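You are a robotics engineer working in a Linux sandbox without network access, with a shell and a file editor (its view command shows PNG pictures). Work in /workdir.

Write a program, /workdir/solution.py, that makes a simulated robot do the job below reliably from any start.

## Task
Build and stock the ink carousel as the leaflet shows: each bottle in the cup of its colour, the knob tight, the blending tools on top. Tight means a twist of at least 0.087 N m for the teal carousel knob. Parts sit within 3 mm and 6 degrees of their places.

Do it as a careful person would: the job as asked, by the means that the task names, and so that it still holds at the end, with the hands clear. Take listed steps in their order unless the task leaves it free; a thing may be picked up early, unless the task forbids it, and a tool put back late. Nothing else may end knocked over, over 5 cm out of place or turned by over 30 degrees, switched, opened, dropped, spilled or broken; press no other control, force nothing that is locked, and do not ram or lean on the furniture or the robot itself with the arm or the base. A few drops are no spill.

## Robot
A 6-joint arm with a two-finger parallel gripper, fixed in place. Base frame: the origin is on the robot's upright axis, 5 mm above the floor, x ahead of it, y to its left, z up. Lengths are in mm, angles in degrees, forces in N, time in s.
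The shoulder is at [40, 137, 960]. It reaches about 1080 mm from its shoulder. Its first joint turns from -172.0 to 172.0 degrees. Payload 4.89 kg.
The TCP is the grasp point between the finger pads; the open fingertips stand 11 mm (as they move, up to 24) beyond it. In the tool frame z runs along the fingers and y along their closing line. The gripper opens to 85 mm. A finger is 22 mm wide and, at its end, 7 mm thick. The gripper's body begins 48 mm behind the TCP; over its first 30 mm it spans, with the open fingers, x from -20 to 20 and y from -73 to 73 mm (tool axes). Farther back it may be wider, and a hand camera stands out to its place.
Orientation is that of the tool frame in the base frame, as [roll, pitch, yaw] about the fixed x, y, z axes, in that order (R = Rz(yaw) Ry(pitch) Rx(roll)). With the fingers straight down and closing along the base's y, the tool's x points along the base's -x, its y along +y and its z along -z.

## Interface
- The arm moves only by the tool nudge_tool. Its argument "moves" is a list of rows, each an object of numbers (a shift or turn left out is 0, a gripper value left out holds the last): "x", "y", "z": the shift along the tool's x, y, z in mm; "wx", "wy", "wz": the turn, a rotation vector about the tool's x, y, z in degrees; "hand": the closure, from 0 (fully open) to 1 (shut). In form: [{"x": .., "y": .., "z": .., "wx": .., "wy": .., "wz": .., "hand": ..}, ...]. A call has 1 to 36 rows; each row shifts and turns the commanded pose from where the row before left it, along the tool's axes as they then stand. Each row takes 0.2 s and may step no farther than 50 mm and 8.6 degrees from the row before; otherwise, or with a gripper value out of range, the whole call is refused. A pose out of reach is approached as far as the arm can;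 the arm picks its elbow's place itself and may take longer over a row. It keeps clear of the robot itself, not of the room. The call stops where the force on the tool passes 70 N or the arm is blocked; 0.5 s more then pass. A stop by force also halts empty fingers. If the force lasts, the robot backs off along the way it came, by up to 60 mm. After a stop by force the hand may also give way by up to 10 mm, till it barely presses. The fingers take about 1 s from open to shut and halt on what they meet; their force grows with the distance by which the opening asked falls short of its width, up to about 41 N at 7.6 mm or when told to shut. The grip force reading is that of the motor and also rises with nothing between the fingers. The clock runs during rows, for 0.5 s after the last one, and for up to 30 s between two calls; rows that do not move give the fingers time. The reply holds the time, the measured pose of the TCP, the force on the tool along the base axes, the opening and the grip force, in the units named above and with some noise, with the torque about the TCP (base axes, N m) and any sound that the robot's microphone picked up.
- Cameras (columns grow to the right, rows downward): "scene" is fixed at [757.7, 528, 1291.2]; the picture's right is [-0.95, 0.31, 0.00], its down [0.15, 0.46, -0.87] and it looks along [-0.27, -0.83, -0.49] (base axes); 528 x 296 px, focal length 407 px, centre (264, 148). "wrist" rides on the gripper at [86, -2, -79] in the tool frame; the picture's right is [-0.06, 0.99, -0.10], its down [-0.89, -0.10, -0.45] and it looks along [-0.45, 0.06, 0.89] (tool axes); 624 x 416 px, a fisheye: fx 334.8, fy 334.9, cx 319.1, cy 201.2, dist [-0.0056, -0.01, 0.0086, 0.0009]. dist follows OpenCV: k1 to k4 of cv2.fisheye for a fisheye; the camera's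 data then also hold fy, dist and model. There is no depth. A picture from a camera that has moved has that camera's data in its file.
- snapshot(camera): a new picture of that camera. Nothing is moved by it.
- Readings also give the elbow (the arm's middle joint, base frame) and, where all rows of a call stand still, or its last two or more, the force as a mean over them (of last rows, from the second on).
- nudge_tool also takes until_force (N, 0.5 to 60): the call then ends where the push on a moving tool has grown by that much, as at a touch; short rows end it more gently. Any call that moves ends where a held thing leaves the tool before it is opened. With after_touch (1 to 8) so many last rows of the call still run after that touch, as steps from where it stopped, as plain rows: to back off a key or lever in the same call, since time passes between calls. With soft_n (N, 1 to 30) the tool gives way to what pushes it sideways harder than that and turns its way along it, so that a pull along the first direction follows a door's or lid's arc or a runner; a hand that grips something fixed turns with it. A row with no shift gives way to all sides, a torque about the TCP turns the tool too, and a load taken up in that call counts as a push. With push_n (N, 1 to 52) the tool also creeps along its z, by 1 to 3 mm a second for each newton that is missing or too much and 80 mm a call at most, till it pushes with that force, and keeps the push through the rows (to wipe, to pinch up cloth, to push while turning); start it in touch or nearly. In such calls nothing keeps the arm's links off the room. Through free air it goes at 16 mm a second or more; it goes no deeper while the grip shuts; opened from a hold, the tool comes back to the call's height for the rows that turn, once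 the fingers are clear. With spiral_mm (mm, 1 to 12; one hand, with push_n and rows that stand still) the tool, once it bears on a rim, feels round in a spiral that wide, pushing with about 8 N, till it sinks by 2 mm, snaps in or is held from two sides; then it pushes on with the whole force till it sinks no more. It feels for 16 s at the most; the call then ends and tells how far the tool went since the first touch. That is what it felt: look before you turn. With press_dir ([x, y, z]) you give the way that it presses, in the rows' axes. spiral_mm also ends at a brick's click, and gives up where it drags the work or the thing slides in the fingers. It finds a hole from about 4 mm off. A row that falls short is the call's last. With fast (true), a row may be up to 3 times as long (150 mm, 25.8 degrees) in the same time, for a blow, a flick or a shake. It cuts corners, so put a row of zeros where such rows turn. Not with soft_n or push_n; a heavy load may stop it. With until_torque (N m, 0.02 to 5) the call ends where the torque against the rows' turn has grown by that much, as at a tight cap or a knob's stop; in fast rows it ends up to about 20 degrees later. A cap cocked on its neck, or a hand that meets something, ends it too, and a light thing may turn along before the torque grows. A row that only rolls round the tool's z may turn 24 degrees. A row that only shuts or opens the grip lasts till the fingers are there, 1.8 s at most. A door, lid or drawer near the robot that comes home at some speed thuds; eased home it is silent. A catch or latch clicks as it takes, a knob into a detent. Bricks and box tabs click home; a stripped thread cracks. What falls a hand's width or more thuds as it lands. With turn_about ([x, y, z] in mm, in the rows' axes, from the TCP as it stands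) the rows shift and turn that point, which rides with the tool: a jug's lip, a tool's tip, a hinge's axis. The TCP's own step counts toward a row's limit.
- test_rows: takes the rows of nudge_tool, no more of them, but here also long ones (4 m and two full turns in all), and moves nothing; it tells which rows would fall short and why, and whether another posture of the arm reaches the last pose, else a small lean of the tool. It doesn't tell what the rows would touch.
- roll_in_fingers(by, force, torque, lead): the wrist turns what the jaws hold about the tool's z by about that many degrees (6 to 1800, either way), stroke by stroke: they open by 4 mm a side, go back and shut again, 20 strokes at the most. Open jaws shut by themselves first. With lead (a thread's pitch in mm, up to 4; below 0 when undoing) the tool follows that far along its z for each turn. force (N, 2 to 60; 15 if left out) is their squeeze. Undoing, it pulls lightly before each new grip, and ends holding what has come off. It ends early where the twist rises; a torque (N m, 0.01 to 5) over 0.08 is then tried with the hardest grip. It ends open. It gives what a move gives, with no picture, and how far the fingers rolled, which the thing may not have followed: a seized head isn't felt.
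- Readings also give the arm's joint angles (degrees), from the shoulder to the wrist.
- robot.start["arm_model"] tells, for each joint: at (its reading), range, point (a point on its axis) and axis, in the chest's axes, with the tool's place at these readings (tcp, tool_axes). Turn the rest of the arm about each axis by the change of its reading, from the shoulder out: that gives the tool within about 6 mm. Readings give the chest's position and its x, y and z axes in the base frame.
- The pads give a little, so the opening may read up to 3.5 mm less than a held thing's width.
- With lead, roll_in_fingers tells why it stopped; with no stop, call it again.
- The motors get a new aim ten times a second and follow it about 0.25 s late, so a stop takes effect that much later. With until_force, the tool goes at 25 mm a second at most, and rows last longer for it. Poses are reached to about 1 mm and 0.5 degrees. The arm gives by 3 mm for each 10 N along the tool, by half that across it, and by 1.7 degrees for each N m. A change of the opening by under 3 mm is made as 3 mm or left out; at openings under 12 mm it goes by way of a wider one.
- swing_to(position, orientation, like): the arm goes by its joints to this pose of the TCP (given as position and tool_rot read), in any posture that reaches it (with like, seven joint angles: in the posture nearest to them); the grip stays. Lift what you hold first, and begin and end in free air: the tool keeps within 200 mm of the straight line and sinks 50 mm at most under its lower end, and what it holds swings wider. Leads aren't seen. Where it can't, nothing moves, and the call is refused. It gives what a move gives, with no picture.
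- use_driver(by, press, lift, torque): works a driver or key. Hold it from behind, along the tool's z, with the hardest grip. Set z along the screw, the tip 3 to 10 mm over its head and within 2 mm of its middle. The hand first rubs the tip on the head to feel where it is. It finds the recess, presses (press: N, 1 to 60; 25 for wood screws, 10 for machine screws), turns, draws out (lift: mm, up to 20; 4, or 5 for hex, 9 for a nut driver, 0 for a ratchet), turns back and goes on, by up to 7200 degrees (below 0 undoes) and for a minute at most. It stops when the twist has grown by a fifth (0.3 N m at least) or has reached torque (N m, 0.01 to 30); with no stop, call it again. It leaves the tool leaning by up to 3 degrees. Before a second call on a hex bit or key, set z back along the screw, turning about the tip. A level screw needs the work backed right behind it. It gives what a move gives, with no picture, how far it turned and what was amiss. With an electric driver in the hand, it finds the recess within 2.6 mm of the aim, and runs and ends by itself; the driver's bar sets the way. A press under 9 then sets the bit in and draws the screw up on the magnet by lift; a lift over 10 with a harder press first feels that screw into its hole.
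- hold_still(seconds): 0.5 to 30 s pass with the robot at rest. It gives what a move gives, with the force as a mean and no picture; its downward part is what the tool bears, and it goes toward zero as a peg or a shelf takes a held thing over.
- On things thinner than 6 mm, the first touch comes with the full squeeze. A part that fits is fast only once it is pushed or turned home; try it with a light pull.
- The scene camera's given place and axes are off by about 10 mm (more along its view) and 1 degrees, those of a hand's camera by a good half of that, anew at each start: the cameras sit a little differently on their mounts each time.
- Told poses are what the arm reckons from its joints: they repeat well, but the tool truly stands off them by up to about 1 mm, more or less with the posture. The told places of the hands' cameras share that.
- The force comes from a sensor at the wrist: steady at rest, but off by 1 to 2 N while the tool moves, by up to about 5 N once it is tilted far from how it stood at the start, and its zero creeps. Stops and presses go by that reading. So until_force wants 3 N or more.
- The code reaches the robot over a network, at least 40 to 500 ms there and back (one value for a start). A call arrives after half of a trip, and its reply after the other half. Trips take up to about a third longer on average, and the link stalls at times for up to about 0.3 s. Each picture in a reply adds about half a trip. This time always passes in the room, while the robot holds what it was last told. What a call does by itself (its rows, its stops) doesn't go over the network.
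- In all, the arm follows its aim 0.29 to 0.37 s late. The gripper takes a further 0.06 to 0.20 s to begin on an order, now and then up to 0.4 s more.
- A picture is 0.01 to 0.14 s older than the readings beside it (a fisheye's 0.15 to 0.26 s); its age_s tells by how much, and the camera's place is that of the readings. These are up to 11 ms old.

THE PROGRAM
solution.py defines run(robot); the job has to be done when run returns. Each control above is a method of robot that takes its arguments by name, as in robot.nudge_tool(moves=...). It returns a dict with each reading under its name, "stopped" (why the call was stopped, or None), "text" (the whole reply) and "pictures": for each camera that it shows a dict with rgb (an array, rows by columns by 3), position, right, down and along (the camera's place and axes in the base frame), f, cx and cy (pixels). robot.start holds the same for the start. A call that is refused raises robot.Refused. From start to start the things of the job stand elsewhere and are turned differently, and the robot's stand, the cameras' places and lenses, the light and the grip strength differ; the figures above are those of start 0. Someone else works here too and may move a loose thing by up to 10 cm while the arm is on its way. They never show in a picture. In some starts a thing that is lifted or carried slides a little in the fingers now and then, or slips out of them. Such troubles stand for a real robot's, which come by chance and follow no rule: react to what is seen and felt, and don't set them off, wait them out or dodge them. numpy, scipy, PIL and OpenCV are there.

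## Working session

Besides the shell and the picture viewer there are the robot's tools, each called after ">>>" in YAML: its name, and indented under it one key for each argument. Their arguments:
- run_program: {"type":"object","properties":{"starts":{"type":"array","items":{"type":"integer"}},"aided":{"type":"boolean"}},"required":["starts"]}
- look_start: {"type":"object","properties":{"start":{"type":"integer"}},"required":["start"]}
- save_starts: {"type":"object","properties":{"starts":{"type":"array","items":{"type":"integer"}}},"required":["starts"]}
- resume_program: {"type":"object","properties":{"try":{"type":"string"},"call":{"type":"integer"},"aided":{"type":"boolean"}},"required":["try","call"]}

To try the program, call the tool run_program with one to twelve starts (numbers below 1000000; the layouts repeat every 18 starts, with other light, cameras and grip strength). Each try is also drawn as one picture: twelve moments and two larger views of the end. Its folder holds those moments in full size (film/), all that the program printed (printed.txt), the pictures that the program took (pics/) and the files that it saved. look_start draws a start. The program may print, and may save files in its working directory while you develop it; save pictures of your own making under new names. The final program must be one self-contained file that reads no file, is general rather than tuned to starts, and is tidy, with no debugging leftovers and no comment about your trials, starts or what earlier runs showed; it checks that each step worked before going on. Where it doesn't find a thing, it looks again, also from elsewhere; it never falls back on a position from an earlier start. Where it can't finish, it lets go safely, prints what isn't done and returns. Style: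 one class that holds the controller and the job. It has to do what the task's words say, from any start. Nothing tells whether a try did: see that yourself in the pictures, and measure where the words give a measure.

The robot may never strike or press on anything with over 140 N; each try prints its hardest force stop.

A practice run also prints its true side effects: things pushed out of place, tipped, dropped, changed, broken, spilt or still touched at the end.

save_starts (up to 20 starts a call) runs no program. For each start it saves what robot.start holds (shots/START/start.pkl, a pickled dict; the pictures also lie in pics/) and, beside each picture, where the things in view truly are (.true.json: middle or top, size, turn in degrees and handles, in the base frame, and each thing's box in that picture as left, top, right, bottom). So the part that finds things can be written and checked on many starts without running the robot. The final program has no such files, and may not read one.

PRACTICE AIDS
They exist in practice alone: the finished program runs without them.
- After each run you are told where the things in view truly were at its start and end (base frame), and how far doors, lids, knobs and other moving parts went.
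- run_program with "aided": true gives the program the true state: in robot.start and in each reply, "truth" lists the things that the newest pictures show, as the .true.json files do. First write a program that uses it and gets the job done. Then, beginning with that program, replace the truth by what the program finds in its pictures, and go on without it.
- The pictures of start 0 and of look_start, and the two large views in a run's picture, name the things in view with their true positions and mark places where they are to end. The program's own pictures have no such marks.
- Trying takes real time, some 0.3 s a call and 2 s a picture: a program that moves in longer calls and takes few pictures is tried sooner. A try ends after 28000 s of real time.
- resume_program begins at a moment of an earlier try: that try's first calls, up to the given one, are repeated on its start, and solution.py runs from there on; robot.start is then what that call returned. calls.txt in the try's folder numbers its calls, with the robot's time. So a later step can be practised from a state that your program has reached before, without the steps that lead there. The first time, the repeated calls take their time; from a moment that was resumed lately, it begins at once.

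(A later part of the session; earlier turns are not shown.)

```bash
cd /workdir && wc -l src/*.py && cat src/00_head.py src/10_motion.py
```

```text
  129 src/00_head.py
   94 src/10_motion.py
  450 src/20_vision.py
  265 src/30_survey.py
  216 src/40_plan.py
  307 src/50_job.py
   80 src/dev.py
   16 src/dev_survey.py
 1557 total
"""Builds and stocks the ink carousel.

Every part is a solid of revolution (the trays carry a circle of cups as well). The wrist camera
finds the parts by their outlines; each one is looked at again before it is gripped, while it is
held and after it is set down. Lengths are in mm, angles in degrees, forces in N.
"""
from itertools import product
from types import SimpleNamespace as Record

import cv2
import numpy as np
from scipy.optimize import least_squares, linear_sum_assignment
from scipy.spatial import ConvexHull
from scipy.spatial.distance import cdist
from scipy.spatial.transform import Rotation

UP = np.array([0.0, 0.0, 1.0])
STILL = {'x': 0.0}

# The robot.
FIRST_AXIS = np.array([60.0, 0.0, 960.0])
UPPER_ARM, FOREARM, WRIST_OFFSET, WRIST_LINK, TOOL_LENGTH = 425.0, 392.0, 134.0, 100.0, 242.0
FULL_OPENING = 85.2
LAST_AZIMUTH = -82.0    # farther clockwise the raised arm comes close to its own mast
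LINK_RADIUS = 60.0
HAND_BOXES = (((-20, -30, -80), (20, 30, -48)), ((-30, -38, -100), (30, 38, -80)), ((-38, -38, -150), (38, 38, -100)),
              ((-55, -25, -125), (-30, 25, -88)), ((64, -18, -120), (99, 18, -86)), ((38, -18, -142), (90, 18, -112)))
CAMERA_IN_TOOL = np.array([81.0, 0.0, -77.0])

# The search.
TABLE_HEIGHTS = np.arange(716.0, 765.0, 6.0)
WORKSPACE = ((-350, -1150), (1150, 600))     # corners of the area that is searched for parts
RANGES, BEARINGS = 440, 1200                 # cells of the polar grid that a view is searched on

# Half sections at nominal size, from the bottom round to the top: radius, height, and the material
# of the face that begins there. Sharp corners and changes of material show as lines.
SECTIONS = {
    'foot': [(0, 0, 'dark'), (68, 0, 'dark'), (68, 11, 'dark'), (12, 16, 'dark'), (5, 16, 'steel'),
             (5, 160, 'steel'), (4, 160, 'steel'), (4, 172, 'steel'), (0, 172, '')],
    'large tray': [(5.4, 0, 'white'), (85, 0, 'white'), (85, 5, 'white'), (12.8, 5, 'white'),
                   (12.8, 36, 'white'), (5.4, 36, 'bore'), (5.4, 0, '')],
    'small tray': [(5.4, 0, 'white'), (66, 0, 'white'), (66, 5, 'white'), (12.8, 5, 'white'),
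                   (12.8, 28, 'white'), (5.4, 28, 'bore'), (5.4, 0, '')],
    'ring': [(5.7, 0, 'brass'), (17, 0, 'brass'), (17, 9, 'brass'), (5.7, 9, 'bore'), (5.7, 0, '')],
    'spacer': [(5.4, 0, 'black'), (13, 0, 'black'), (13, 62, 'black'), (5.4, 62, 'bore'), (5.4, 0, '')],
    'knob': [(0, 0, 'teal'), (14.2, 0, 'teal'), (14.2, 13.5, 'teal'), (12.5, 16.5, 'teal'),
             (9, 19.2, 'teal'), (4.5, 20.7, 'teal'), (0, 21, '')],
    'bottle': [(0, 0, 'ink'), (11.5, 0, 'ink'), (12.5, 1.5, 'ink'), (12.5, 33, 'shoulder'),
               (12.5, 36, 'shoulder'), (11.5, 40, 'shoulder'), (9.5, 42.8, 'shoulder'), (7, 44.3, 'neck'),
               (8.2, 49, 'neck'), (8.5, 56.5, 'black'), (8.3, 60, 'black'), (7, 61.3, 'black'),
               (4, 62.3, 'black'), (3.1, 70.5, 'black'), (2, 72, 'black'), (0, 72, '')],
    'tool': [(0, 0, 'foam'), (15.5, 0, 'foam'), (16, 4, 'wood'), (17.6, 4, 'wood'), (17.6, 13, 'wood'),
             (16.3, 15, 'wood'), (7.5, 15, 'wood'), (5.3, 23, 'wood'), (4.7, 30, 'wood'), (5.2, 38, 'wood'),
             (7.5, 48, 'wood'), (10, 57, 'wood'), (11.2, 63, 'wood'), (10.9, 68, 'wood'), (8.8, 73, 'wood'),
             (4.5, 75.8, 'wood'), (0, 76.5, '')],
}
# The cups of a tray: count, radius of their circle, inner and outer radius, height of floor and rim.
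CUPS = {'large tray': (10, 66.4, 13.3, 16.5, 5, 16.2), 'small tray': (4, 42.3, 18.8, 22.2, 5, 13.2)}
KIT = {'foot': 1, 'large tray': 1, 'small tray': 1, 'spacer': 1, 'tool': 4, 'bottle': 10, 'ring': 2, 'knob': 1}
LEAST_SUPPORT = 0.3
# Colours are logarithms against the table's: lightness, red against green, yellow against blue.
# For each kind: its chief material, that material's usual colour, and how far it may stray.
LOOKS = {'foot': ('dark', (-0.85, 0.03, 0.02), (0.65, 0.3, 0.3)),
         'large tray': ('white', (-0.05, 0.04, 0.06), (0.7, 0.3, 0.3)),
         'small tray': ('white', (0.0, 0.04, 0.06), (0.7, 0.3, 0.3)),
         'spacer': ('black', (-1.05, 0.01, 0.0), (0.65, 0.25, 0.25)),
         'tool': ('wood', (-0.25, 0.22, 0.53), (0.7, 0.25, 0.4)),
         'bottle': ('black', (-1.1, 0.03, 0.04), (0.7, 0.35, 0.35)),
         'ring': ('brass', (-0.35, 0.22, 0.95), (1.1, 0.35, 0.65)),
         'knob': ('teal', (-0.5, -0.58, -0.32), (0.8, 0.42, 0.35))}
INKS = {'pink': (-0.08, 0.45, 0.03), 'purple': (-0.31, 0.27, -0.3), 'blue': (-0.3, -0.18, -0.47),
        'teal': (-0.29, -0.51, -0.25), 'green': (-0.36, -0.32, 0.27), 'yellow': (-0.16, 0.11, 0.75),
        'orange': (-0.28, 0.42, 0.65), 'red': (-0.39, 0.65, 0.36), 'grey': (-0.16, 0.03, 0.04),
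        'brown': (-0.45, 0.23, 0.32)}     # in the leaflet's order
HUE = np.array([0.3, 1.0, 1.0])            # lightness counts for little in telling inks apart

# Where a standing part is gripped: height, how far below that the fingers may reach, width, squeeze.
GRIPS = {'ring': (5.2, 3.8, 34, 7), 'large tray': (25, 12, 25.6, 12), 'small tray': (21, 6.3, 25.6, 12),
         'spacer': (50, 10, 26, 7), 'bottle': (52, 6.5, 16.6, 6.5), 'tool': (64, 12, 22.2, 7), 'knob': (8, 6, 27.6, 7)}
# The same for a part that has toppled: place along its axis, and width.
TOPPLED_GRIPS = {'ring': (7, 34), 'spacer': (40, 26), 'bottle': (28, 25), 'tool': (62, 22.2), 'knob': (9, 27.6)}
TOPPLED_TILTS = {'ring': (90,), 'spacer': (90,), 'bottle': (90,), 'tool': (97,), 'knob': (90, 180)}
GRIP_PLAY, RELEASE_PLAY = 14.0, 8.0     # how much wider than the part the fingers stand
WORST_COST = 90.0
PITCHES = (0, 15, 27, 37, 46, -22, -36, -45)
HEADINGS = np.arange(-180.0, 180.0, 9.0)
PUSH_LENGTH = 70.0
THREAD_PITCH = 1.25
TIGHT = 0.2     # N m: well over what is asked, and under what turns the loaded foot on the table


def unit(v):
    return v / np.maximum(np.linalg.norm(v, axis=-1, keepdims=True), 1e-9)


def turn(vector):
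    """The rotation matrix of a rotation vector in degrees."""
    return Rotation.from_rotvec(vector, degrees=True).as_matrix()


def wrap(angle):
    return (angle + 180) % 360 - 180


def polar(radius, azimuth, height=0.0):
    return turn(UP * azimuth)[:, 0] * radius + UP * height


def azimuth_of(point):
    return np.degrees(np.arctan2(point[1], point[0]))


def pointing(heading, pitch=0.0):
    """The tool with its fingers down, tipped toward the heading by the pitch; the camera trails behind."""
    return turn(UP * heading) @ np.diag([-1.0, 1.0, -1.0]) @ turn([0, -pitch, 0])


def placed(part, base, rot=None):
    """A copy of a part at another pose."""
    return Record(**{**vars(part), 'base': base, 'rot': part.rot if rot is None else rot})


def sample(image, points):
    """The image's values at points (last axis: column, row), interpolated."""
    flat = np.asarray(points, np.float32).reshape(-1, 2)
    padded = np.resize(flat, (len(flat) // 256 + 1, 256, 2))
    values = cv2.remap(image, padded, None, cv2.INTER_LINEAR).reshape((-1,) + image.shape[2:])
    return values[:len(flat)].reshape(np.shape(points)[:-1] + image.shape[2:])


class CarouselBuilder:
    """The controller and the job."""

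    def __init__(self, robot):
        self.robot = robot
        self.shapes = {kind: self.build_shape(kind) for kind in SECTIONS}
        self.mount = np.zeros(6)    # the wrist camera's shift and turn from its told place
        self.scale = 1.0            # the kit's size against nominal
        self.table = float(np.mean(TABLE_HEIGHTS))
        self.parts = []
        self.held = self.in_hand = None
        self.read(robot.start)

    # ---------------------------------------------------------------- the arm

    def read(self, reply):
        self.position = np.array(reply['position'], float)
        self.rot = Rotation.from_euler('xyz', reply['tool_rot'], degrees=True).as_matrix()
        self.opening = reply['grip_width']
        self.reply = reply
        if self.held is not None:
            self.held.base, self.held.rot = self.position + self.rot @ self.in_hand[0], self.rot @ self.in_hand[1]

    def nudge(self, rows, **options):
        """Runs rows; tells whether all of them were carried out."""
        for first in range(0, len(rows), 36):
            self.read(self.robot.nudge_tool(moves=rows[first:first + 36], **options))
            if self.reply['stopped'] or 'out of reach' in self.reply['text']:
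                return False
        return True

    @staticmethod
    def posture(position, rot):
        """The arm's chain of joints for a tool pose, with its first and last joint angle and its spare reach."""
        wrist = position - rot[:, 2] * TOOL_LENGTH
        x, y = wrist[:2] - FIRST_AXIS[:2]
        swing = np.arctan2(y, x) - np.arcsin(min(WRIST_OFFSET / np.hypot(x, y), 1))
        side = np.array([-np.sin(swing), np.cos(swing), 0])
        link = unit(np.cross(rot[:, 2], side))
        knuckle = wrist - link * WRIST_LINK
        forearm = knuckle - side * WRIST_OFFSET
        span = forearm - FIRST_AXIS
        length = min(np.linalg.norm(span), UPPER_ARM + FOREARM)
        ahead = (length ** 2 + UPPER_ARM ** 2 - FOREARM ** 2) / (2 * length)
        elbow = FIRST_AXIS + unit(span) * ahead + np.cross(unit(span), side) * np.sqrt(max(UPPER_ARM ** 2 - ahead ** 2, 0))
        return Record(chain=np.array([wrist, knuckle, forearm, elbow]), swing=np.degrees(swing),
                      roll=np.degrees(np.arctan2(link @ rot[:, 1], -link @ rot[:, 0])),
                      spare=UPPER_ARM + FOREARM - np.linalg.norm(span))

    def attitude(self, position, rot):
        """A tool orientation as heading (the one that the last joint allows) and lean about the tool's x and y."""
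        lean = Rotation.align_vectors([[0, 0, 1]], [-rot[2]])[0]
        level = rot @ lean.inv().as_matrix()
        swing = self.posture(position, rot).swing
        heading = np.degrees(np.arctan2(-level[1, 0], -level[0, 0]))
        return np.r_[swing + wrap(heading - swing), lean.as_rotvec(degrees=True)[:2]]

    def rows_through(self, poses, step=45.0, angle=8.0):
        """The rows that lead from the present pose through the given ones."""
        rows, position, rot = [], self.position, self.rot
        for goal, goal_rot in poses:
            begin, end = np.r_[position, self.attitude(position, rot)], np.r_[goal, self.attitude(goal, goal_rot)]
            change = end - begin
            count = max(np.linalg.norm(change[:3]) / step, (abs(change[3]) + np.linalg.norm(change[4:])) / angle)
            for state in np.linspace(begin, end, int(count) + 2)[1:]:
                next_rot = pointing(state[3]) @ turn([state[4], state[5], 0])
                row = np.r_[(state[:3] - position) @ rot, Rotation.from_matrix(rot.T @ next_rot).as_rotvec(degrees=True)]
                rows.append(dict(zip(('x', 'y', 'z', 'wx', 'wy', 'wz'), map(float, row))))
                position, rot = state[:3], next_rot
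        return rows

    def reachable(self, poses):
        """Whether the arm can follow the way through these poses."""
        for coarseness in (1, 1.5, 2.2, 3.3, 5):
            rows = self.rows_through(poses, 60 * coarseness, 20 * coarseness)
            if len(rows) <= 36:
                try:
                    return 'every row is in reach' in self.robot.test_rows(moves=rows)['text']
                except self.robot.Refused:
                    break
        return False

    def move(self, poses, step=45.0, **options):
        """Moves through poses and comes to rest; tells whether it got there."""
        return self.nudge(self.rows_through(poses, step) + [STILL, STILL], **options)

    def set_opening(self, width):
        self.nudge([{'hand': float(np.clip(1 - width / FULL_OPENING, 0, 1))}, STILL, STILL])

    def snap(self):
        return self.make_view(self.robot.snapshot(camera='wrist')['pictures']['wrist'],
                              self.position, self.rot, self.opening)
```

```bash
cd /workdir && cat src/20_vision.py
```

```text
    # ---------------------------------------------------------------- shapes

    @staticmethod
    def lathe(section, centre):
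        """Faces and edges of the solid that a half section sweeps out about an upright axis."""
        corners = np.array([c[:2] for c in section], float)
        points, materials = [], []
        for a, b, corner in zip(corners, corners[1:], section):
            count = int(np.ceil(np.linalg.norm(b - a) / 5))
            points += list(np.linspace(a, b, count, endpoint=False))
            materials += [corner[2]] * count
        points, materials = np.array(points + [corners[-1]]), np.array(materials)
        count = int(24 + points[:, 0].max())
        step = 2 * np.pi / count

        def sweep(rz, shift=0.0):
            a = (np.arange(count) + shift) * step
            return np.stack([np.outer(rz[:, 0], np.cos(a)), np.outer(rz[:, 0], np.sin(a)),
                             np.outer(rz[:, 1], np.ones(count))], -1).reshape(-1, 3)

        start, run = points[:-1], np.diff(points, axis=0)
        middle, normal = start + run / 2, unit(run[:, ::-1] * [1, -1])
        before = np.roll(normal, 1, axis=0)
        line = ((normal * before).sum(1) < 0.3) & ((run * before).sum(1) < 0)
        line |= (materials != np.roll(materials, 1)) & (materials != 'shoulder')
        return dict(
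            face=sweep(middle) + centre, normal=sweep(normal), material=np.repeat(materials, count),
            area=np.repeat(np.linalg.norm(run, axis=1) * middle[:, 0] * step, count),
            edge=np.r_[sweep(start), sweep(middle, 0.5)] + centre,
            along=np.r_[np.cross(UP, sweep(start)) * step, sweep(run, 0.5)],
            left=np.r_[sweep(before), sweep(normal)], right=np.r_[sweep(normal), sweep(normal, 1)],
            line=np.r_[np.repeat(line, count), np.zeros(len(run) * count, bool)])

    def build_shape(self, kind):
        """A kind's mesh, with a map of the distance to its section (four cells to the mm)."""
        section = SECTIONS[kind]
        pieces = [self.lathe(section, 0.0)]
        if kind in CUPS:
            count, circle, inner, outer, floor, rim = CUPS[kind]
            for i in range(count):
                cup = [(r, z, 'cup %d' % i) for r, z in
                       ((inner, floor), (outer, floor), (outer, rim), (inner, rim), (inner, floor))]
                pieces.append(self.lathe(cup, turn(UP * 360 * i / count)[:, 0] * circle))
        shape = Record(**{key: np.concatenate([p[key] for p in pieces]) for key in pieces[0]})
        corners = np.array([c[:2] for c in section], float)
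        shape.radius, shape.height = corners.max(0)
        solid = np.zeros((int(shape.height + 80) * 4, int(shape.radius + 40) * 4), np.uint8)
        cv2.fillPoly(solid, [np.round((corners + [0, 40]) * 4).astype(np.int32)], 1)
        shape.distance = (cv2.distanceTransform(1 - solid, cv2.DIST_L2, 5)
                          - cv2.distanceTransform(solid, cv2.DIST_L2, 5)) / 4
        return shape

    def distance(self, part, points):
        """How far points are from a part: below 0 inside it, and about 40 mm at most."""
        local = (points - part.base) @ part.rot / self.scale
        radius, z = np.hypot(local[..., 0], local[..., 1]), local[..., 2]
        table = self.shapes[part.kind].distance
        gap = table[np.clip((z + 40) * 4 + 0.5, 0, table.shape[0] - 1).astype(int),
                    np.minimum(radius * 4 + 0.5, table.shape[1] - 1).astype(int)]
        if part.kind in CUPS:
            count, circle, inner, outer, _, rim = CUPS[part.kind]
            half = np.pi / count
            angle = (np.arctan2(local[..., 1], local[..., 0]) + half) % (2 * half) - half
            off = np.hypot(radius * np.cos(angle) - circle, radius * np.sin(angle))
            gap = np.minimum(gap, np.maximum(np.maximum(inner - off, off - outer), np.maximum(z - rim, -z)))
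        return gap * self.scale

    @staticmethod
    def upright(part):
        return part.rot[2, 2] > 0.85

    @staticmethod
    def lying(part):
        return abs(part.rot[2, 2]) <= 0.85

    def surface(self, part):
        return self.shapes[part.kind].edge[::7] @ part.rot.T * self.scale + part.base

    def middle(self, part):
        return part.base + part.rot[:, 2] * self.shapes[part.kind].height * self.scale / 2

    def apart(self, part, other):
        """The level distance between the middles of two parts."""
        return np.linalg.norm((self.middle(part) - self.middle(other))[:2])

    # ---------------------------------------------------------------- camera

    def make_view(self, picture, position, rot, opening):
        """A wrist picture with the pose that it was taken from."""
        view = Record(rgb=np.asarray(picture['rgb']), told_position=np.array(picture['position'], float),
                      told_axes=np.array([picture[k] for k in ('right', 'down', 'along')], float).T,
                      focal=np.array([picture['f'], picture['fy']]), dist=picture['dist'],
                      centre=np.array([picture['cx'], picture['cy']]), tool=(position, rot, opening))
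        view.smooth = cv2.GaussianBlur(view.rgb.astype(np.float32), (0, 0), 0.7)
        self.mount_view(view)
        return view

    def mount_view(self, view):
        """Applies the measured camera mount to a view and masks the hand in it."""
        view.eye, view.axes = self.camera(view, self.mount)
        position, rot, opening = view.tool
        free = np.ones(view.rgb.shape[:2], np.uint8)
        for low, high in self.finger_boxes(opening):
            corners = self.box_points(low, high, 12) @ rot.T + position
            cv2.fillConvexPoly(free, cv2.convexHull(self.project(view, corners).astype(np.int32)), 0)
        view.free = cv2.erode(free, np.ones((7, 7), np.uint8), borderValue=0).astype(np.float32)

    @staticmethod
    def camera(view, mount):
        return view.told_position + view.told_axes @ mount[:3], view.told_axes @ turn(mount[3:])

    @staticmethod
    def distortion(view, angle):
        return np.polyval(list(view.dist)[::-1] + [1.0], angle ** 2)

    def project(self, view, points, mount=None):
        eye, axes = (view.eye, view.axes) if mount is None else self.camera(view, mount)
        local = (points - eye) @ axes
        angle = np.arctan2(np.hypot(local[..., 0], local[..., 1]), local[..., 2])[..., None]
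        return view.centre + view.focal * unit(local[..., :2]) * angle * self.distortion(view, angle)

    def rays(self, view, pixels):
        """Directions of pixels, in the camera's axes."""
        flat = (pixels - view.centre) / view.focal
        angle = seen = np.linalg.norm(flat, axis=-1, keepdims=True)
        for _ in range(6):
            angle = seen / self.distortion(view, angle)
        return np.concatenate([unit(flat) * np.sin(angle), np.cos(angle)], -1)

    def calibrate_by_features(self, views):
        """Finds how the camera sits on its bracket from features that several views share."""
        sift = cv2.SIFT_create(1200, contrastThreshold=0.02, enable_precise_upscale=True)
        found = [sift.detectAndCompute(cv2.cvtColor(v.rgb, cv2.COLOR_RGB2GRAY), v.free.astype(np.uint8))
                 for v in views]
        pairs = []
        for i, (points_i, looks_i) in enumerate(found):
            for j, (points_j, looks_j) in enumerate(found[:i]):
                if min(len(points_i), len(points_j)) > 1 and 40 < np.linalg.norm(views[i].eye - views[j].eye) < 500:
                    pairs += [(i, j) + points_i[a.queryIdx].pt + points_j[a.trainIdx].pt
                              for a, b in cv2.BFMatcher().knnMatch(looks_i, looks_j, k=2)
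                              if a.distance < 0.7 * b.distance and points_i[a.queryIdx].size < 8]
        if len(pairs) < 50:
            raise RuntimeError('the pictures show too little to calibrate the camera')
        pairs = np.array(pairs)
        first, second = pairs[:, :2].astype(int).T
        rays = self.rays(views[0], pairs[:, 2:4]), self.rays(views[0], pairs[:, 4:6])

        def misses(mount):
            eyes, axes = map(np.array, zip(*[self.camera(v, mount) for v in views]))
            u, v = np.einsum('nij,nj->ni', axes[first], rays[0]), np.einsum('nij,nj->ni', axes[second], rays[1])
            plane_u, plane_v = np.cross(eyes[first] - eyes[second], u), np.cross(eyes[first] - eyes[second], v)
            return views[0].focal[0] * (plane_u * v).sum(1) / np.sqrt((plane_u ** 2 + plane_v ** 2).sum(1))

        for limit in (15, 5, 2, 1.2):
            keep = abs(misses(self.mount)) < limit
            self.mount = least_squares(lambda m: misses(m)[keep], self.mount, loss='cauchy', f_scale=limit / 4).x
        for view in views:
            self.mount_view(view)

    # ---------------------------------------------------------------- outlines

    def unhidden(self, points, eye, parts):
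        """Which of the points no part hides from the eye."""
        rays, clear = unit(eye - points), np.ones(len(points), bool)
        for part in parts:
            shape = self.shapes[part.kind]
            size = np.hypot(shape.radius, shape.height / 2) * self.scale
            offset = self.middle(part) - points
            nearest = (offset * rays).sum(1)
            half = np.sqrt(np.maximum(size ** 2 - (offset ** 2).sum(1) + nearest ** 2, 0))
            hit = np.flatnonzero(clear & (half > 0) & (nearest + half > 0))
            begin, end = np.maximum(nearest - half, 0.6)[hit, None], (nearest + half)[hit, None]
            steps = begin + (end - begin) * np.linspace(0, 1, int(16 + size / 3)) ** 1.5
            clear[hit] = (self.distance(part, points[hit, None] + rays[hit, None] * steps[..., None]) > -0.6).all(1)
        return clear

    def outline(self, part, eye, others=()):
        """The lines of a part that show from the eye: points, and the stretch of line that each stands for."""
        shape = self.shapes[part.kind]
        sight = (eye - part.base) @ part.rot / self.scale - shape.edge
        left, right = (sight * shape.left).sum(1) > 0, (sight * shape.right).sum(1) > 0
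        chosen = (left != right) | (left & shape.line)
        points = shape.edge[chosen] @ part.rot.T * self.scale + part.base
        keep = self.unhidden(points, eye, [part, *others])
        return points[keep], shape.along[chosen][keep] @ part.rot.T * self.scale

    def outline_in(self, part, view, others=()):
        """The outline's points within a view, with their pixels, normals and lengths there."""
        points, along = self.outline(part, view.eye, others)
        pixels = self.project(view, points)
        run = (self.project(view, points + along * 0.01) - pixels) * 100
        length = np.linalg.norm(run, axis=1)
        keep = (sample(view.free, pixels) > 0.9) & (length > 0.05)
        return points[keep], pixels[keep], unit(run[keep, ::-1] * [1, -1]), length[keep]

    @staticmethod
    def edge_field(image):
        """Edge direction (as twice its angle) times a strength that levels off at 1, in two channels."""
        level = np.log(image + 40)
        gx, gy = cv2.Sobel(level, -1, 1, 0, scale=1 / 8), cv2.Sobel(level, -1, 0, 1, scale=1 / 8)
        xx, yy, xy = (gx * gx).sum(2), (gy * gy).sum(2), (gx * gy).sum(2)
        return np.dstack([xx - yy, 2 * xy]) / (xx + yy + 0.045 ** 2)[..., None]

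    def support(self, part, views, others=(), shifts=np.zeros(3)):
        """How well edges in the views follow the part's outline (0 to 1), and the outline's length in pixels.

        Given rows of shifts, it tells the first for each of them.
        """
        total = length = 0.0
        for view in views:
            if not hasattr(view, 'edges'):
                view.edges = self.edge_field(view.smooth)
            points, _, normal, lengths = self.outline_in(part, view, others)
            field = sample(view.edges, self.project(view, points + shifts[..., None, :]))
            x, y = normal.T
            total += (field[..., 0] * (x * x - y * y) + field[..., 1] * 2 * x * y) @ lengths
            length += lengths.sum()
        return total / (length + 10), length

    def match_edges(self, part, view, reach, others=()):
        """Pairs outline points with edges of the view that lie about `reach` pixels off at most."""
        points, pixels, normal, length = self.outline_in(part, view, others)
        offsets = np.arange(-2.5 * reach - 1.5, 2.5 * reach + 1.6, 0.25)
        line = pixels[:, None] + normal[:, None] * offsets[:, None]
        side = (normal[:, ::-1] * [1, -1])[:, None]
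        colour = sum(sample(view.smooth, line + k * side) for k in (-1, 0, 1)) / 3
        light = colour ** 2 / (2 * colour.mean(1, keepdims=True) + 1)
        slope = np.linalg.norm(light[:, 6:] - light[:, :-6], axis=2)
        offsets, middle = offsets[4:-4], slope[:, 1:-1]
        merit = ((middle > slope[:, :-2]) & (middle >= slope[:, 2:]) & (middle > 6)) * np.sqrt(middle)
        best = (merit * np.exp(-0.5 * (offsets / reach) ** 2)).argmax(1)
        strength = merit[np.arange(len(best)), best] ** 2
        weight = np.sqrt(np.minimum(length, 6) / 3 * strength / (strength + 20))
        return (points - part.base) @ part.rot / self.scale, pixels + normal * offsets[best, None], normal, weight

    @staticmethod
    def soften(misses, scale):
        """Residuals whose squares add up to a Cauchy loss."""
        return np.sign(misses) * scale * np.sqrt(np.log1p((misses / scale) ** 2))

    def fit(self, group, views, freedom, others=(), reaches=(3, 2, 1.3, 1), pivot=None):
        """Copies of a group of parts, moved as one so that their outlines lie on the views' edges.

        Each row of `freedom` is a motion they may make (shift, turn about the pivot), as large as is likely.
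        """
        pivot = self.middle(group[0]) if pivot is None else pivot

        def moved(x):
            motion = x @ freedom
            rot = turn(motion[3:])
            return [placed(part, pivot + rot @ (part.base - pivot) + motion[:3], rot @ part.rot) for part in group]

        def residuals(x):
            now, rows = moved(x), [x * 1.5]
            for i, view, (local, pixels, normal, weight) in matches:
                seen = self.project(view, local @ now[i].rot.T * self.scale + now[i].base)
                rows.append(weight * self.soften(((seen - pixels) * normal).sum(1), reach / 2))
            return np.concatenate(rows)

        x = np.zeros(len(freedom))
        for reach in reaches:
            parts = moved(x)
            matches = [(i, view, self.match_edges(part, view, reach, [*parts[:i], *parts[i + 1:], *others]))
                       for i, part in enumerate(parts) for view in views]
            x = least_squares(residuals, x, method='lm', max_nfev=6 * (len(x) + 1)).x
        return moved(x)

    def on_table(self, part, rise=0.0):
        """The motions of a part that stays on its support, whose height may be in doubt by `rise`."""
        freedom = np.diag([4.0, 4.0, rise, 0, 0, 4.0 * (part.kind in CUPS or self.lying(part))])
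        return freedom[freedom.any(1)]

    def calibrate_by_parts(self, views, parts, reaches):
        """Adjusts the camera mount, table height, size of the kit and places of standing parts together."""
        yawing = np.array([part.kind in CUPS for part in parts])

        def residuals(x):
            rows = [x[:3] / 4, x[3:6] * 3, x[6:] / 100]
            dx, dy, yaw = x[8:].reshape(-1, 3).T
            bases = np.array([part.base for part in parts]) + np.c_[dx, dy, np.full(len(dx), x[6])]
            for view, (owner, offsets, pixels, normal, weight) in matches:
                offsets = offsets + np.cross(UP, offsets) * np.radians(yaw * yawing)[owner, None]
                seen = self.project(view, bases[owner] + offsets * (self.scale + x[7] / 100), self.mount + x[:6])
                rows.append(weight * self.soften(((seen - pixels) * normal).sum(1), reach / 2))
            return np.concatenate(rows)

        for reach in reaches:
            matches = []
            for view in views:
                found = []
                for i, part in enumerate(parts):
                    if self.showing(part, [view]):
                        local, *rest = self.match_edges(part, view, reach)
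                        found.append((np.full(len(local), i), local @ part.rot.T, *rest))
                if found:
                    matches.append((view, [np.concatenate(column) for column in zip(*found)]))
            x = least_squares(residuals, np.zeros(8 + 3 * len(parts)), method='lm',
                              max_nfev=4 * (9 + 3 * len(parts))).x
            self.mount, self.table, self.scale = self.mount + x[:6], self.table + x[6], self.scale + x[7] / 100
            for part, (dx, dy, yaw) in zip(parts, x[8:].reshape(-1, 3)):
                part.base, part.rot = part.base + [dx, dy, x[6]], turn(UP * yaw) @ part.rot
            for view in views:
                self.mount_view(view)

    def showing(self, part, views):
        """The views that show a part's place, and not at a glancing angle."""
        return [view for view in views if unit(view.eye - part.base)[2] > 0.55
                and sample(view.free, self.project(view, part.base[None]))[0] > 0.5]

    # ---------------------------------------------------------------- searching the table

    def polar_edges(self, view):
        """The view's edges on the table's plane, by distance and bearing from the spot below the camera.

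        Entry [d, b] holds the whole circle at distance d, beginning at bearing b.
        """
        if getattr(view, 'polar_height', None) != self.table:
            view.cell = (view.eye[2] - self.table) / 360
            x, y = np.meshgrid(*[np.arange(-RANGES, RANGES + 1, 8) * view.cell] * 2)
            pixels = self.project(view, np.dstack([x + view.eye[0], y + view.eye[1], np.full(x.shape, self.table)]))
            pixels = sample(pixels.astype(np.float32), np.dstack(np.meshgrid(*[np.arange(2 * RANGES) / 8] * 2)))
            plan = self.edge_field(sample(view.smooth, pixels)) * sample(view.free, pixels)[..., None]
            bearing = np.exp(2j * np.pi * np.arange(BEARINGS) / BEARINGS).astype(np.complex64)
            spots = np.arange(RANGES)[:, None] * bearing
            field = sample(cv2.GaussianBlur(plan, (0, 0), 0.8), np.dstack([spots.real, spots.imag]) + RANGES)
            field = (field[..., 0] + 1j * field[..., 1]) / bearing ** 2
            view.polar, view.polar_height = np.round(field.view(np.float32) * 127).astype(np.int8), self.table
        field = np.tile((view.polar / np.float32(127)).view(np.complex64), 2)
        return np.lib.stride_tricks.sliding_window_view(field, BEARINGS, axis=1)

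    def resting(self, kind, place=(0, 0), tilt=0.0, yaw=0.0):
        """A part that rests on the table with its middle over a place."""
        rot = turn(UP * yaw) @ turn([0, tilt, 0])
        shape = self.shapes[kind]
        base = np.r_[np.subtract(place[:2], rot[:2, 2] * shape.height * self.scale / 2),
                     self.table - (shape.edge @ rot[2]).min() * self.scale]
        return Record(kind=kind, name=kind, base=base, rot=rot, mounted=False, lost=False)

    @staticmethod
    def swung(model, yaw, place=(0, 0)):
        """A copy of a part that lies over the origin, turned about the vertical and moved over a place."""
        return placed(model, turn(UP * yaw) @ model.base + np.r_[place, 0], turn(UP * yaw) @ model.rot)

    def likeness_maps(self, model, yaws, views, grid):
        """For each yaw and each place of a grid, how well the views' edges fit the model there."""
        total, weight = np.zeros((len(yaws),) + grid.shape, np.float32), np.zeros(grid.shape, np.float32)
        height, templates = self.middle(model)[2], {}
        for view in views:
            polar, drop = self.polar_edges(view), view.eye[2] - self.table
            scores = np.zeros((len(yaws), RANGES // 2, BEARINGS), np.float32)
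            for k, yaw in enumerate(yaws):
                for row in range(RANGES // 2):
                    key = (k, round(row * view.cell / 6) * 12, round(drop / 20) * 20)
                    if key not in templates:
                        points, along = self.outline(self.swung(model, yaw), np.r_[-key[1], 0, self.table + key[2]])
                        seen = np.cumsum(np.linalg.norm(np.cross(along, [-key[1], 0, key[2]]), axis=1))
                        pick = np.searchsorted(seen / seen[-1], np.arange(0.5, 56) / 56)
                        templates[key] = np.array([points[pick], points[pick] + along[pick] / 10]).T
                    x, y, z = templates[key]
                    spot, beside = ((x / view.cell + 2 * row + 1j * y / view.cell) * drop / (view.eye[2] - z)).T
                    if abs(spot).max() > RANGES - 1:
                        break
                    fits = -np.exp(-2j * np.angle((beside - spot) / spot)).astype(np.complex64) / len(spot)
                    scores[k, row] = (fits @ polar[np.round(abs(spot)).astype(int), np.round(
                        np.angle(spot) * BEARINGS / (2 * np.pi)).astype(int) % BEARINGS]).real
            place = grid - complex(*view.eye[:2])
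            near = abs(place) < (row - 1) * 2 * view.cell
            place = place[near]
            pixels = self.project(view, np.c_[grid[near].real, grid[near].imag, np.full(len(place), height)])
            share = np.clip(sample(cv2.blur(view.free, (41, 41), borderType=0), pixels) * 3 - 2, 0, 1)
            where = np.c_[np.angle(place) / (2 * np.pi) % 1 * (BEARINGS - 1), abs(place) / (2 * view.cell)]
            found = np.array([sample(s, where) for s in scores])
            lead = np.round(np.degrees(np.angle(place)) / (yaws[1] if len(yaws) > 1 else 1)).astype(int)
            total[:, near] += share * np.take_along_axis(found, (np.arange(len(yaws))[:, None] - lead) % len(yaws), 0)
            weight[near] += share
        total /= weight + 0.3
        return total

    def candidates(self, model, views, count, others, around=None):
        """The poses where the views' edges fit the model best, on the whole table or round a place."""
        low, high = WORKSPACE if around is None else (around[:2] - 220, around[:2] + 220)
        grid = (np.arange(low[0], high[0], 2) + 1j * np.arange(low[1], high[1], 2)[:, None]).astype(np.complex64)
        if self.lying(model):
            yaws = np.arange(0, 360, 10.0)
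        else:
            yaws = np.arange(12) * 30 / CUPS[model.kind][0] if model.kind in CUPS else [0.0]
        maps = self.likeness_maps(model, yaws, views, grid)
        best, found = maps.max(0), []
        for other in others:
            best[abs(grid - complex(*self.middle(other)[:2])) < self.shapes[other.kind].radius * self.scale * 0.85] = 0
        while len(found) < count and best.max() > 0.05:
            row, column = np.unravel_index(best.argmax(), best.shape)
            place = grid[row, column]
            found.append(self.swung(model, yaws[maps[:, row, column].argmax()], (place.real, place.imag)))
            found[-1].merit = float(best.max())
            cv2.circle(best, (int(column), int(row)), 6, 0, -1)
        return found

    def colours(self, part, views, others=()):
        """The median colour of each of the part's materials."""
        shape = self.shapes[part.kind]
        faces, normals = shape.face @ part.rot.T * self.scale + part.base, shape.normal @ part.rot.T
        values, names = [np.zeros((0, 3))], [shape.material[:0]]
        for view in views:
            area = np.cumsum(shape.area * np.maximum((normals * unit(view.eye - faces)).sum(1) - 0.15, 0))
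            pick = np.searchsorted(area / area[-1], np.linspace(0.001, 0.999, int(12 * shape.radius)))
            pixels = self.project(view, faces[pick])
            keep = self.unhidden(faces[pick], view.eye, [part, *others]) & (sample(view.free, pixels) > 0.9)
            values.append(np.log(sample(view.smooth, pixels[keep]) + 8) - self.table_colour(view, part))
            names.append(shape.material[pick][keep])
        values, names = np.concatenate(values), np.concatenate(names)
        values = values @ np.array([[1 / 3, 1, 0.5], [1 / 3, -1, 0.5], [1 / 3, 0, -1]])
        return {name: np.median(values[names == name], axis=0) for name in set(names)}

    def table_colour(self, view, part):
        """The colour of the table round a part, which stands for the light there."""
        inner = self.shapes[part.kind].radius + 15 + min(3 * (part.base[2] - self.table), 130)
        ring = np.exp(1j * np.arange(200) * 2.4) * np.linspace(inner, inner + 75, 200)
        pixels = self.project(view, np.c_[ring.real + part.base[0], ring.imag + part.base[1], np.full(200, self.table)])
        showing = sample(view.free, pixels) > 0.9
        values = np.log((sample(view.smooth, pixels[showing]) if showing.any() else view.smooth[view.free > 0]) + 8)
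        values = values[values.mean(1) > np.percentile(values.mean(1), 85) - 0.6]
        return np.median(values, axis=0)

    # ---------------------------------------------------------------- the hand's shape

    @staticmethod
    def fingertip(opening):
        """How far the fingertips stand beyond the TCP."""
        return float(np.interp(opening, (0, 26, 34, 43, 60, 75, 85), (24.3, 24, 23.3, 22.2, 18.8, 14.6, 10.8)))

    @staticmethod
    def box_points(low, high, spacing):
        """Points on the surface of a box."""
        axes = [np.linspace(a, b, int(np.ceil(abs(b - a) / spacing)) + 1) for a, b in zip(low, high)]
        points = np.stack(np.meshgrid(*axes), -1).reshape(-1, 3)
        return points[(np.isclose(points, low) | np.isclose(points, high)).any(1)]

    def finger_boxes(self, opening):
        """Boxes in the tool frame that cover both fingers and their linkage."""
        tip, half = self.fingertip(opening), opening / 2
        boxes = [((-11, half, tip - 8), (11, half + 7.5, tip)),
                 ((-11, half, tip - 40), (11, half + 13, tip - 8)),
                 ((-11, half + 2, tip - 52), (11, half + 31, tip - 40)),
                 ((-20, half * 0.8 + 2, -55), (20, half + 13, tip - 45)),
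                 ((-14, half + 10, -55), (14, max(half + 33, 48), tip - 52)),
                 ((-20, 8, -90), (20, max(half + 30, 66), -55))]
        return [(np.multiply(low, (1, side, 1)), np.multiply(high, (1, side, 1)))
                for low, high in boxes for side in (1, -1)]
```

```bash
cd /workdir && cat src/30_survey.py
```

```text
    # ---------------------------------------------------------------- taking stock

    def look_from(self, eye, rot):
        """A view from this camera place, reached high over everything; None if the arm can't get there."""
        goal = eye - rot @ CAMERA_IN_TOOL
        way = [(np.r_[self.position[:2], max(self.position[2], goal[2] - 60)], self.rot), (goal, rot)]
        apart = wrap(azimuth_of(goal) - azimuth_of(self.position))
        if abs(apart) > 50:
            between = azimuth_of(self.position) + apart / 2
            way.insert(1, (polar(600, between, goal[2]), pointing(between)))
        return self.snap() if self.reachable(way) and self.move(way) else None

    def survey(self, shift):
        """Views of the whole table: a near arc that looks outward and a far arc that looks down."""
        scene = self.robot.start['pictures']['scene']
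        eye, along = np.array(scene['position']), np.array(scene['along'])
        centre = azimuth_of(eye + along * (self.table - eye[2]) / along[2]) + shift
        ends = max(centre - 55, LAST_AZIMUTH), centre + 55
        stops = [(540, a, a + skew, pitch) for a, skew, pitch in
                 zip(np.linspace(*ends, 6), (0, -40, 40, -40, 40, -20), (-10, 5, 5, 5, 5, -10))]
        stops += [(850, a, a + 130, -20) for a in np.linspace(ends[1] - 8, ends[0] - 3, 6)]
        if azimuth_of(self.position) > centre:
            stops = stops[5::-1] + stops[:5:-1]
        views = []
        for radius, azimuth, heading, pitch in stops:
            for retreat in (0, 6, 12):
                view = self.look_from(polar(radius, azimuth + retreat, self.table + 415), pointing(heading + retreat, pitch))
                if view is not None:
                    views.append(view)
                    break
        return views

    def overlaps(self, part, others):
        """Whether a part on the table would take up room that another has."""
        points = self.surface(part)
        return any(self.apart(part, other) < 0.9 * self.shapes[other.kind].radius * self.scale
                   or self.distance(other, points).min() < -2.5 for other in others)

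    def coloured_right(self, part, views, others=()):
        """Whether the part's place shows the colour of its chief material; None if that is out of sight."""
        material, centre, spread = LOOKS[part.kind]
        seen = self.colours(part, views, others).get(material)
        return None if seen is None else bool(np.linalg.norm((seen - centre) / spread) < 1)

    def find(self, kind, views, count, others, tilts=(0,), around=None):
        """Up to `count` parts of a kind that the views show on the table apart from the others, the surest first."""
        found = []
        for tilt in tilts:
            for guess in self.candidates(self.resting(kind, tilt=tilt), views, count + 8, others, around):
                showing = self.showing(guess, views)
                if showing and not self.overlaps(guess, others):
                    part = self.fit([guess], showing, self.on_table(guess), others, reaches=(2, 1.3, 1))[0]
                    part.merit = self.support(part, showing, others)[0]
                    if part.merit > LEAST_SUPPORT and self.coloured_right(part, showing, others):
                        found.append(part)
        chosen = []
        for part in sorted(found, key=lambda p: -p.merit):
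            if len(chosen) < count and not self.overlaps(part, chosen):
                chosen.append(part)
        return chosen

    def measure_table(self, views):
        """Finds the table's height and the kit's size from the tall parts, which look much alike at any size."""
        trials = []
        for self.table in TABLE_HEIGHTS:
            parts = []
            for kind, count in (('spacer', 1), ('tool', 3), ('bottle', 7)):
                parts += self.candidates(self.resting(kind), views, count, parts)
            trials.append((sum(part.merit for part in parts), self.table, parts))
        _, self.table, parts = max(trials, key=lambda trial: trial[0])
        self.calibrate_by_parts(views, parts, (3, 2, 1.3))

    def find_all(self, views):
        """Adds the parts that aren't known yet; tells whether the kit is complete."""
        for kind, count in KIT.items():
            wanted = count - len(self.of_kind(kind))
            if wanted:
                self.parts += self.find(kind, views, wanted, self.parts)
        return len(self.parts) == sum(KIT.values())

    def of_kind(self, kind):
        return [part for part in self.parts if part.kind == kind]

    def others(self, *parts):
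        """The parts whose places are known, but for these."""
        return [other for other in self.parts if not other.lost and not any(other is part for part in parts)]

    @staticmethod
    def name_inks(colours):
        """Gives each colour the name of an ink, no name twice."""
        misses = (np.array(colours)[:, None] - np.array(list(INKS.values()))) * HUE
        return [list(INKS)[i] for i in linear_sum_assignment((misses ** 2).sum(2))[1]]

    def ink_of(self, bottle, views):
        seen = self.colours(bottle, self.showing(bottle, views) or views, self.others(bottle))
        return seen.get('shoulder', seen.get('ink', np.zeros(3)))

    def name_cups(self, tray, views):
        seen = self.colours(tray, self.showing(tray, views) or views, self.others(tray))
        return self.name_inks([seen.get('cup %d' % i, np.zeros(3)) + [0.2, 0, 0] for i in range(len(INKS))])

    def take_stock(self):
        """Finds and names every part of the kit."""
        views = []
        for shift in (0, 14, -14):
            views += self.survey(shift)
            self.parts = []
            self.calibrate_by_features(views)
            self.measure_table(views)
            if self.find_all(views[-12:]) or self.find_all(views):
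                break
        else:
            raise RuntimeError('not found: ' + ', '.join(k for k in KIT if len(self.of_kind(k)) < KIT[k]))
        self.calibrate_by_parts(views, self.parts, (1.3, 1))
        bottles, (tray,), (self.foot,) = map(self.of_kind, ('bottle', 'large tray', 'foot'))
        colours = [self.ink_of(bottle, views) for bottle in bottles]
        for bottle, colour, ink in zip(bottles, colours, self.name_inks(colours)):
            bottle.colour, bottle.ink, bottle.name = colour, ink, ink + ' bottle'
        tray.cups = self.name_cups(tray, views)
        self.foot.mounted = True
        places = [part.base[:2] for part in self.parts]
        self.work_area = ConvexHull(places).equations
        self.open_area = ConvexHull(places + [polar(350, azimuth_of(p) + a)[:2] for p in places for a in (-40, 40)]).equations

    # ---------------------------------------------------------------- keeping track

    def look_at(self, point, aside=0.0):
        """A view of a point from above with the hand empty; `aside` moves the camera round the robot, in mm."""
        radius = np.hypot(*point[:2])
        for retreat in (0, 50, 100, 160):
            eye = polar(np.clip(radius - 60, 470 + retreat / 2, 800 - retreat),
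                        max(azimuth_of(point) + np.degrees(aside / radius), LAST_AZIMUTH - 5 + retreat / 12),
                        self.clear_height() + 115)
            ahead = point - eye + polar(25, azimuth_of(point))
            heading = azimuth_of(point) + np.clip(wrap(azimuth_of(ahead) - azimuth_of(point)), -70, 70)
            slant = np.degrees(np.arctan2(ahead @ polar(1, heading), -ahead[2]))
            view = self.look_from(eye, pointing(heading, slant - 24))
            if view is not None:
                return view
        raise RuntimeError('the arm finds no place to look from')

    def carousel(self):
        return [part for part in self.parts if part.mounted]

    def in_place(self, part, view):
        """Whether the view shows the part where it is thought to be; None if too little of it is in sight."""
        others = self.others(part)
        merit, length = self.support(part, [view], others)
        if length < 30 or length < 0.35 * self.support(part, [view])[1]:
            return None
        return bool(merit > 2 * LEAST_SUPPORT) or bool(merit > LEAST_SUPPORT) and self.coloured_right(part, [view], others)

    def refit(self, group, views, freedom, reaches=(3, 2, 1.3, 1), pivot=None):
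        """Updates a group's poses from views; gives the shift of its first part."""
        before = group[0].base
        for part, fitted in zip(group, self.fit(group, views, freedom, self.others(*group), reaches, pivot)):
            part.base, part.rot = fitted.base, fitted.rot
        return group[0].base - before

    def review(self, view, point):
        """Checks the loose parts round a point against a view and marks those that have gone."""
        for part in self.others(*self.carousel()):
            if np.linalg.norm((part.base - point)[:2]) < 230 and self.showing(part, [view]):
                pose = part.base, part.rot
                self.refit([part], [view], self.on_table(part))
                there = self.in_place(part, view)
                if not there:
                    part.base, part.rot = pose
                    part.lost = there is not None

    def recognise(self, found, views):
        """Takes a find for the lost part that it is most like, if any."""
        lost = [part for part in self.of_kind(found.kind) if part.lost]
        misses = [self.apart(part, found) / 2000 for part in lost]
        if found.kind == 'bottle':
            misses = [np.linalg.norm((part.colour - self.ink_of(found, views)) * HUE) / 0.4 for part in lost]
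        if lost and min(misses) < 1:
            part = lost[np.argmin(misses)]
            part.base, part.rot, part.lost = found.base, found.rot, False
            if part.kind == 'large tray':
                self.align_cups(part, views)

    def align_cups(self, tray, views):
        """Turns the large tray's model by whole cups till their colours are where the views show them."""
        seen = self.name_cups(tray, views)
        votes = np.bincount([(seen.index(ink) - i) % len(seen) for i, ink in enumerate(tray.cups)])
        if votes.max() >= 4:
            tray.rot = tray.rot @ turn(UP * 360 * votes.argmax() / len(seen))

    def search(self, views, around):
        """Looks for the lost parts on the table in these views."""
        for kind in KIT:
            lost = sum(part.lost for part in self.of_kind(kind))
            if lost:
                for found in self.find(kind, views, lost + 1, self.others(), (0, *TOPPLED_TILTS.get(kind, ())), around):
                    self.recognise(found, views)

    def find_lost(self):
        """Finds lost parts again: first round where they were, then on the whole table."""
        for part in self.parts:
            if part.lost:
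                point = np.r_[self.middle(part)[:2], self.table]
                views = [self.look_at(point, aside) for aside in (-130, 0, 130)]
                self.review(views[1], point)
                self.search(views, point)
        for shift in (0, 14):
            if any(part.lost for part in self.parts):
                self.search(self.survey(shift), None)
        for part in self.parts:
            if part.lost:
                raise RuntimeError('the %s is not to be found' % part.name)

    def inspect(self, part):
        """A view from above that shows a loose part where it now is."""
        for aside in (0, 0, 60, -60, 120):
            self.find_lost()
            view = self.look_at(self.middle(part), aside)
            self.review(view, part.base)
            if not part.lost:
                self.find_lost()
                return view
        raise RuntimeError('the %s is not to be made out' % part.name)

    def top_tray(self):
        """The carousel's highest tray, or its foot while it has none."""
        return max((part for part in self.carousel() if part.kind in CUPS), key=lambda tray: tray.base[2], default=self.foot)

    def reseat(self):
        """Lines the carousel's parts up with its top tray."""
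        self.foot.base = np.r_[self.top_tray().base[:2], self.foot.base[2]]
        for part in sorted(self.carousel(), key=lambda mounted: mounted.base[2])[1:]:
            part.base = self.seat_place(part.seat)

    def track_carousel(self, views, carrier, rise=0.0):
        """Updates the carousel's place from the outlines of the foot or a tray, and of what sits on that."""
        group = [carrier] + [part for part in self.carousel() if part is not self.foot and part.seat.carrier is carrier]
        shift = self.refit(group, views, self.on_table(carrier, rise), (5, 3, 2, 1.3, 1))
        for part in self.others(*group):
            if part.mounted:
                part.base = part.base + shift

    def find_carousel(self):
        """Looks for the carousel round where it was, after it has been moved or its tray has spun."""
        top, point = self.top_tray(), self.middle(self.foot)
        views = [self.look_at(point, aside) for aside in (-130, 0, 130)]
        for found in self.candidates(placed(top, UP * top.base[2], np.eye(3)), views, 1, (), point):
            top.base, top.rot = found.base, found.rot
            self.reseat()

    def inspect_carousel(self, aside=0.0):
        """Looks at the carousel from above; tells whether it was found."""
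        for again in range(3):
            if again:
                self.find_carousel()
            self.carousel_view = view = self.look_at(self.middle(self.foot), aside)
            self.foot.base, top = np.r_[self.foot.base[:2], self.table], self.top_tray()
            self.reseat()
            self.track_carousel([view], top)
            if self.in_place(top, view):
                if top.kind == 'large tray':
                    self.align_cups(top, [view])
                self.reseat()
                self.review(view, self.foot.base)
                return True
        return False
```

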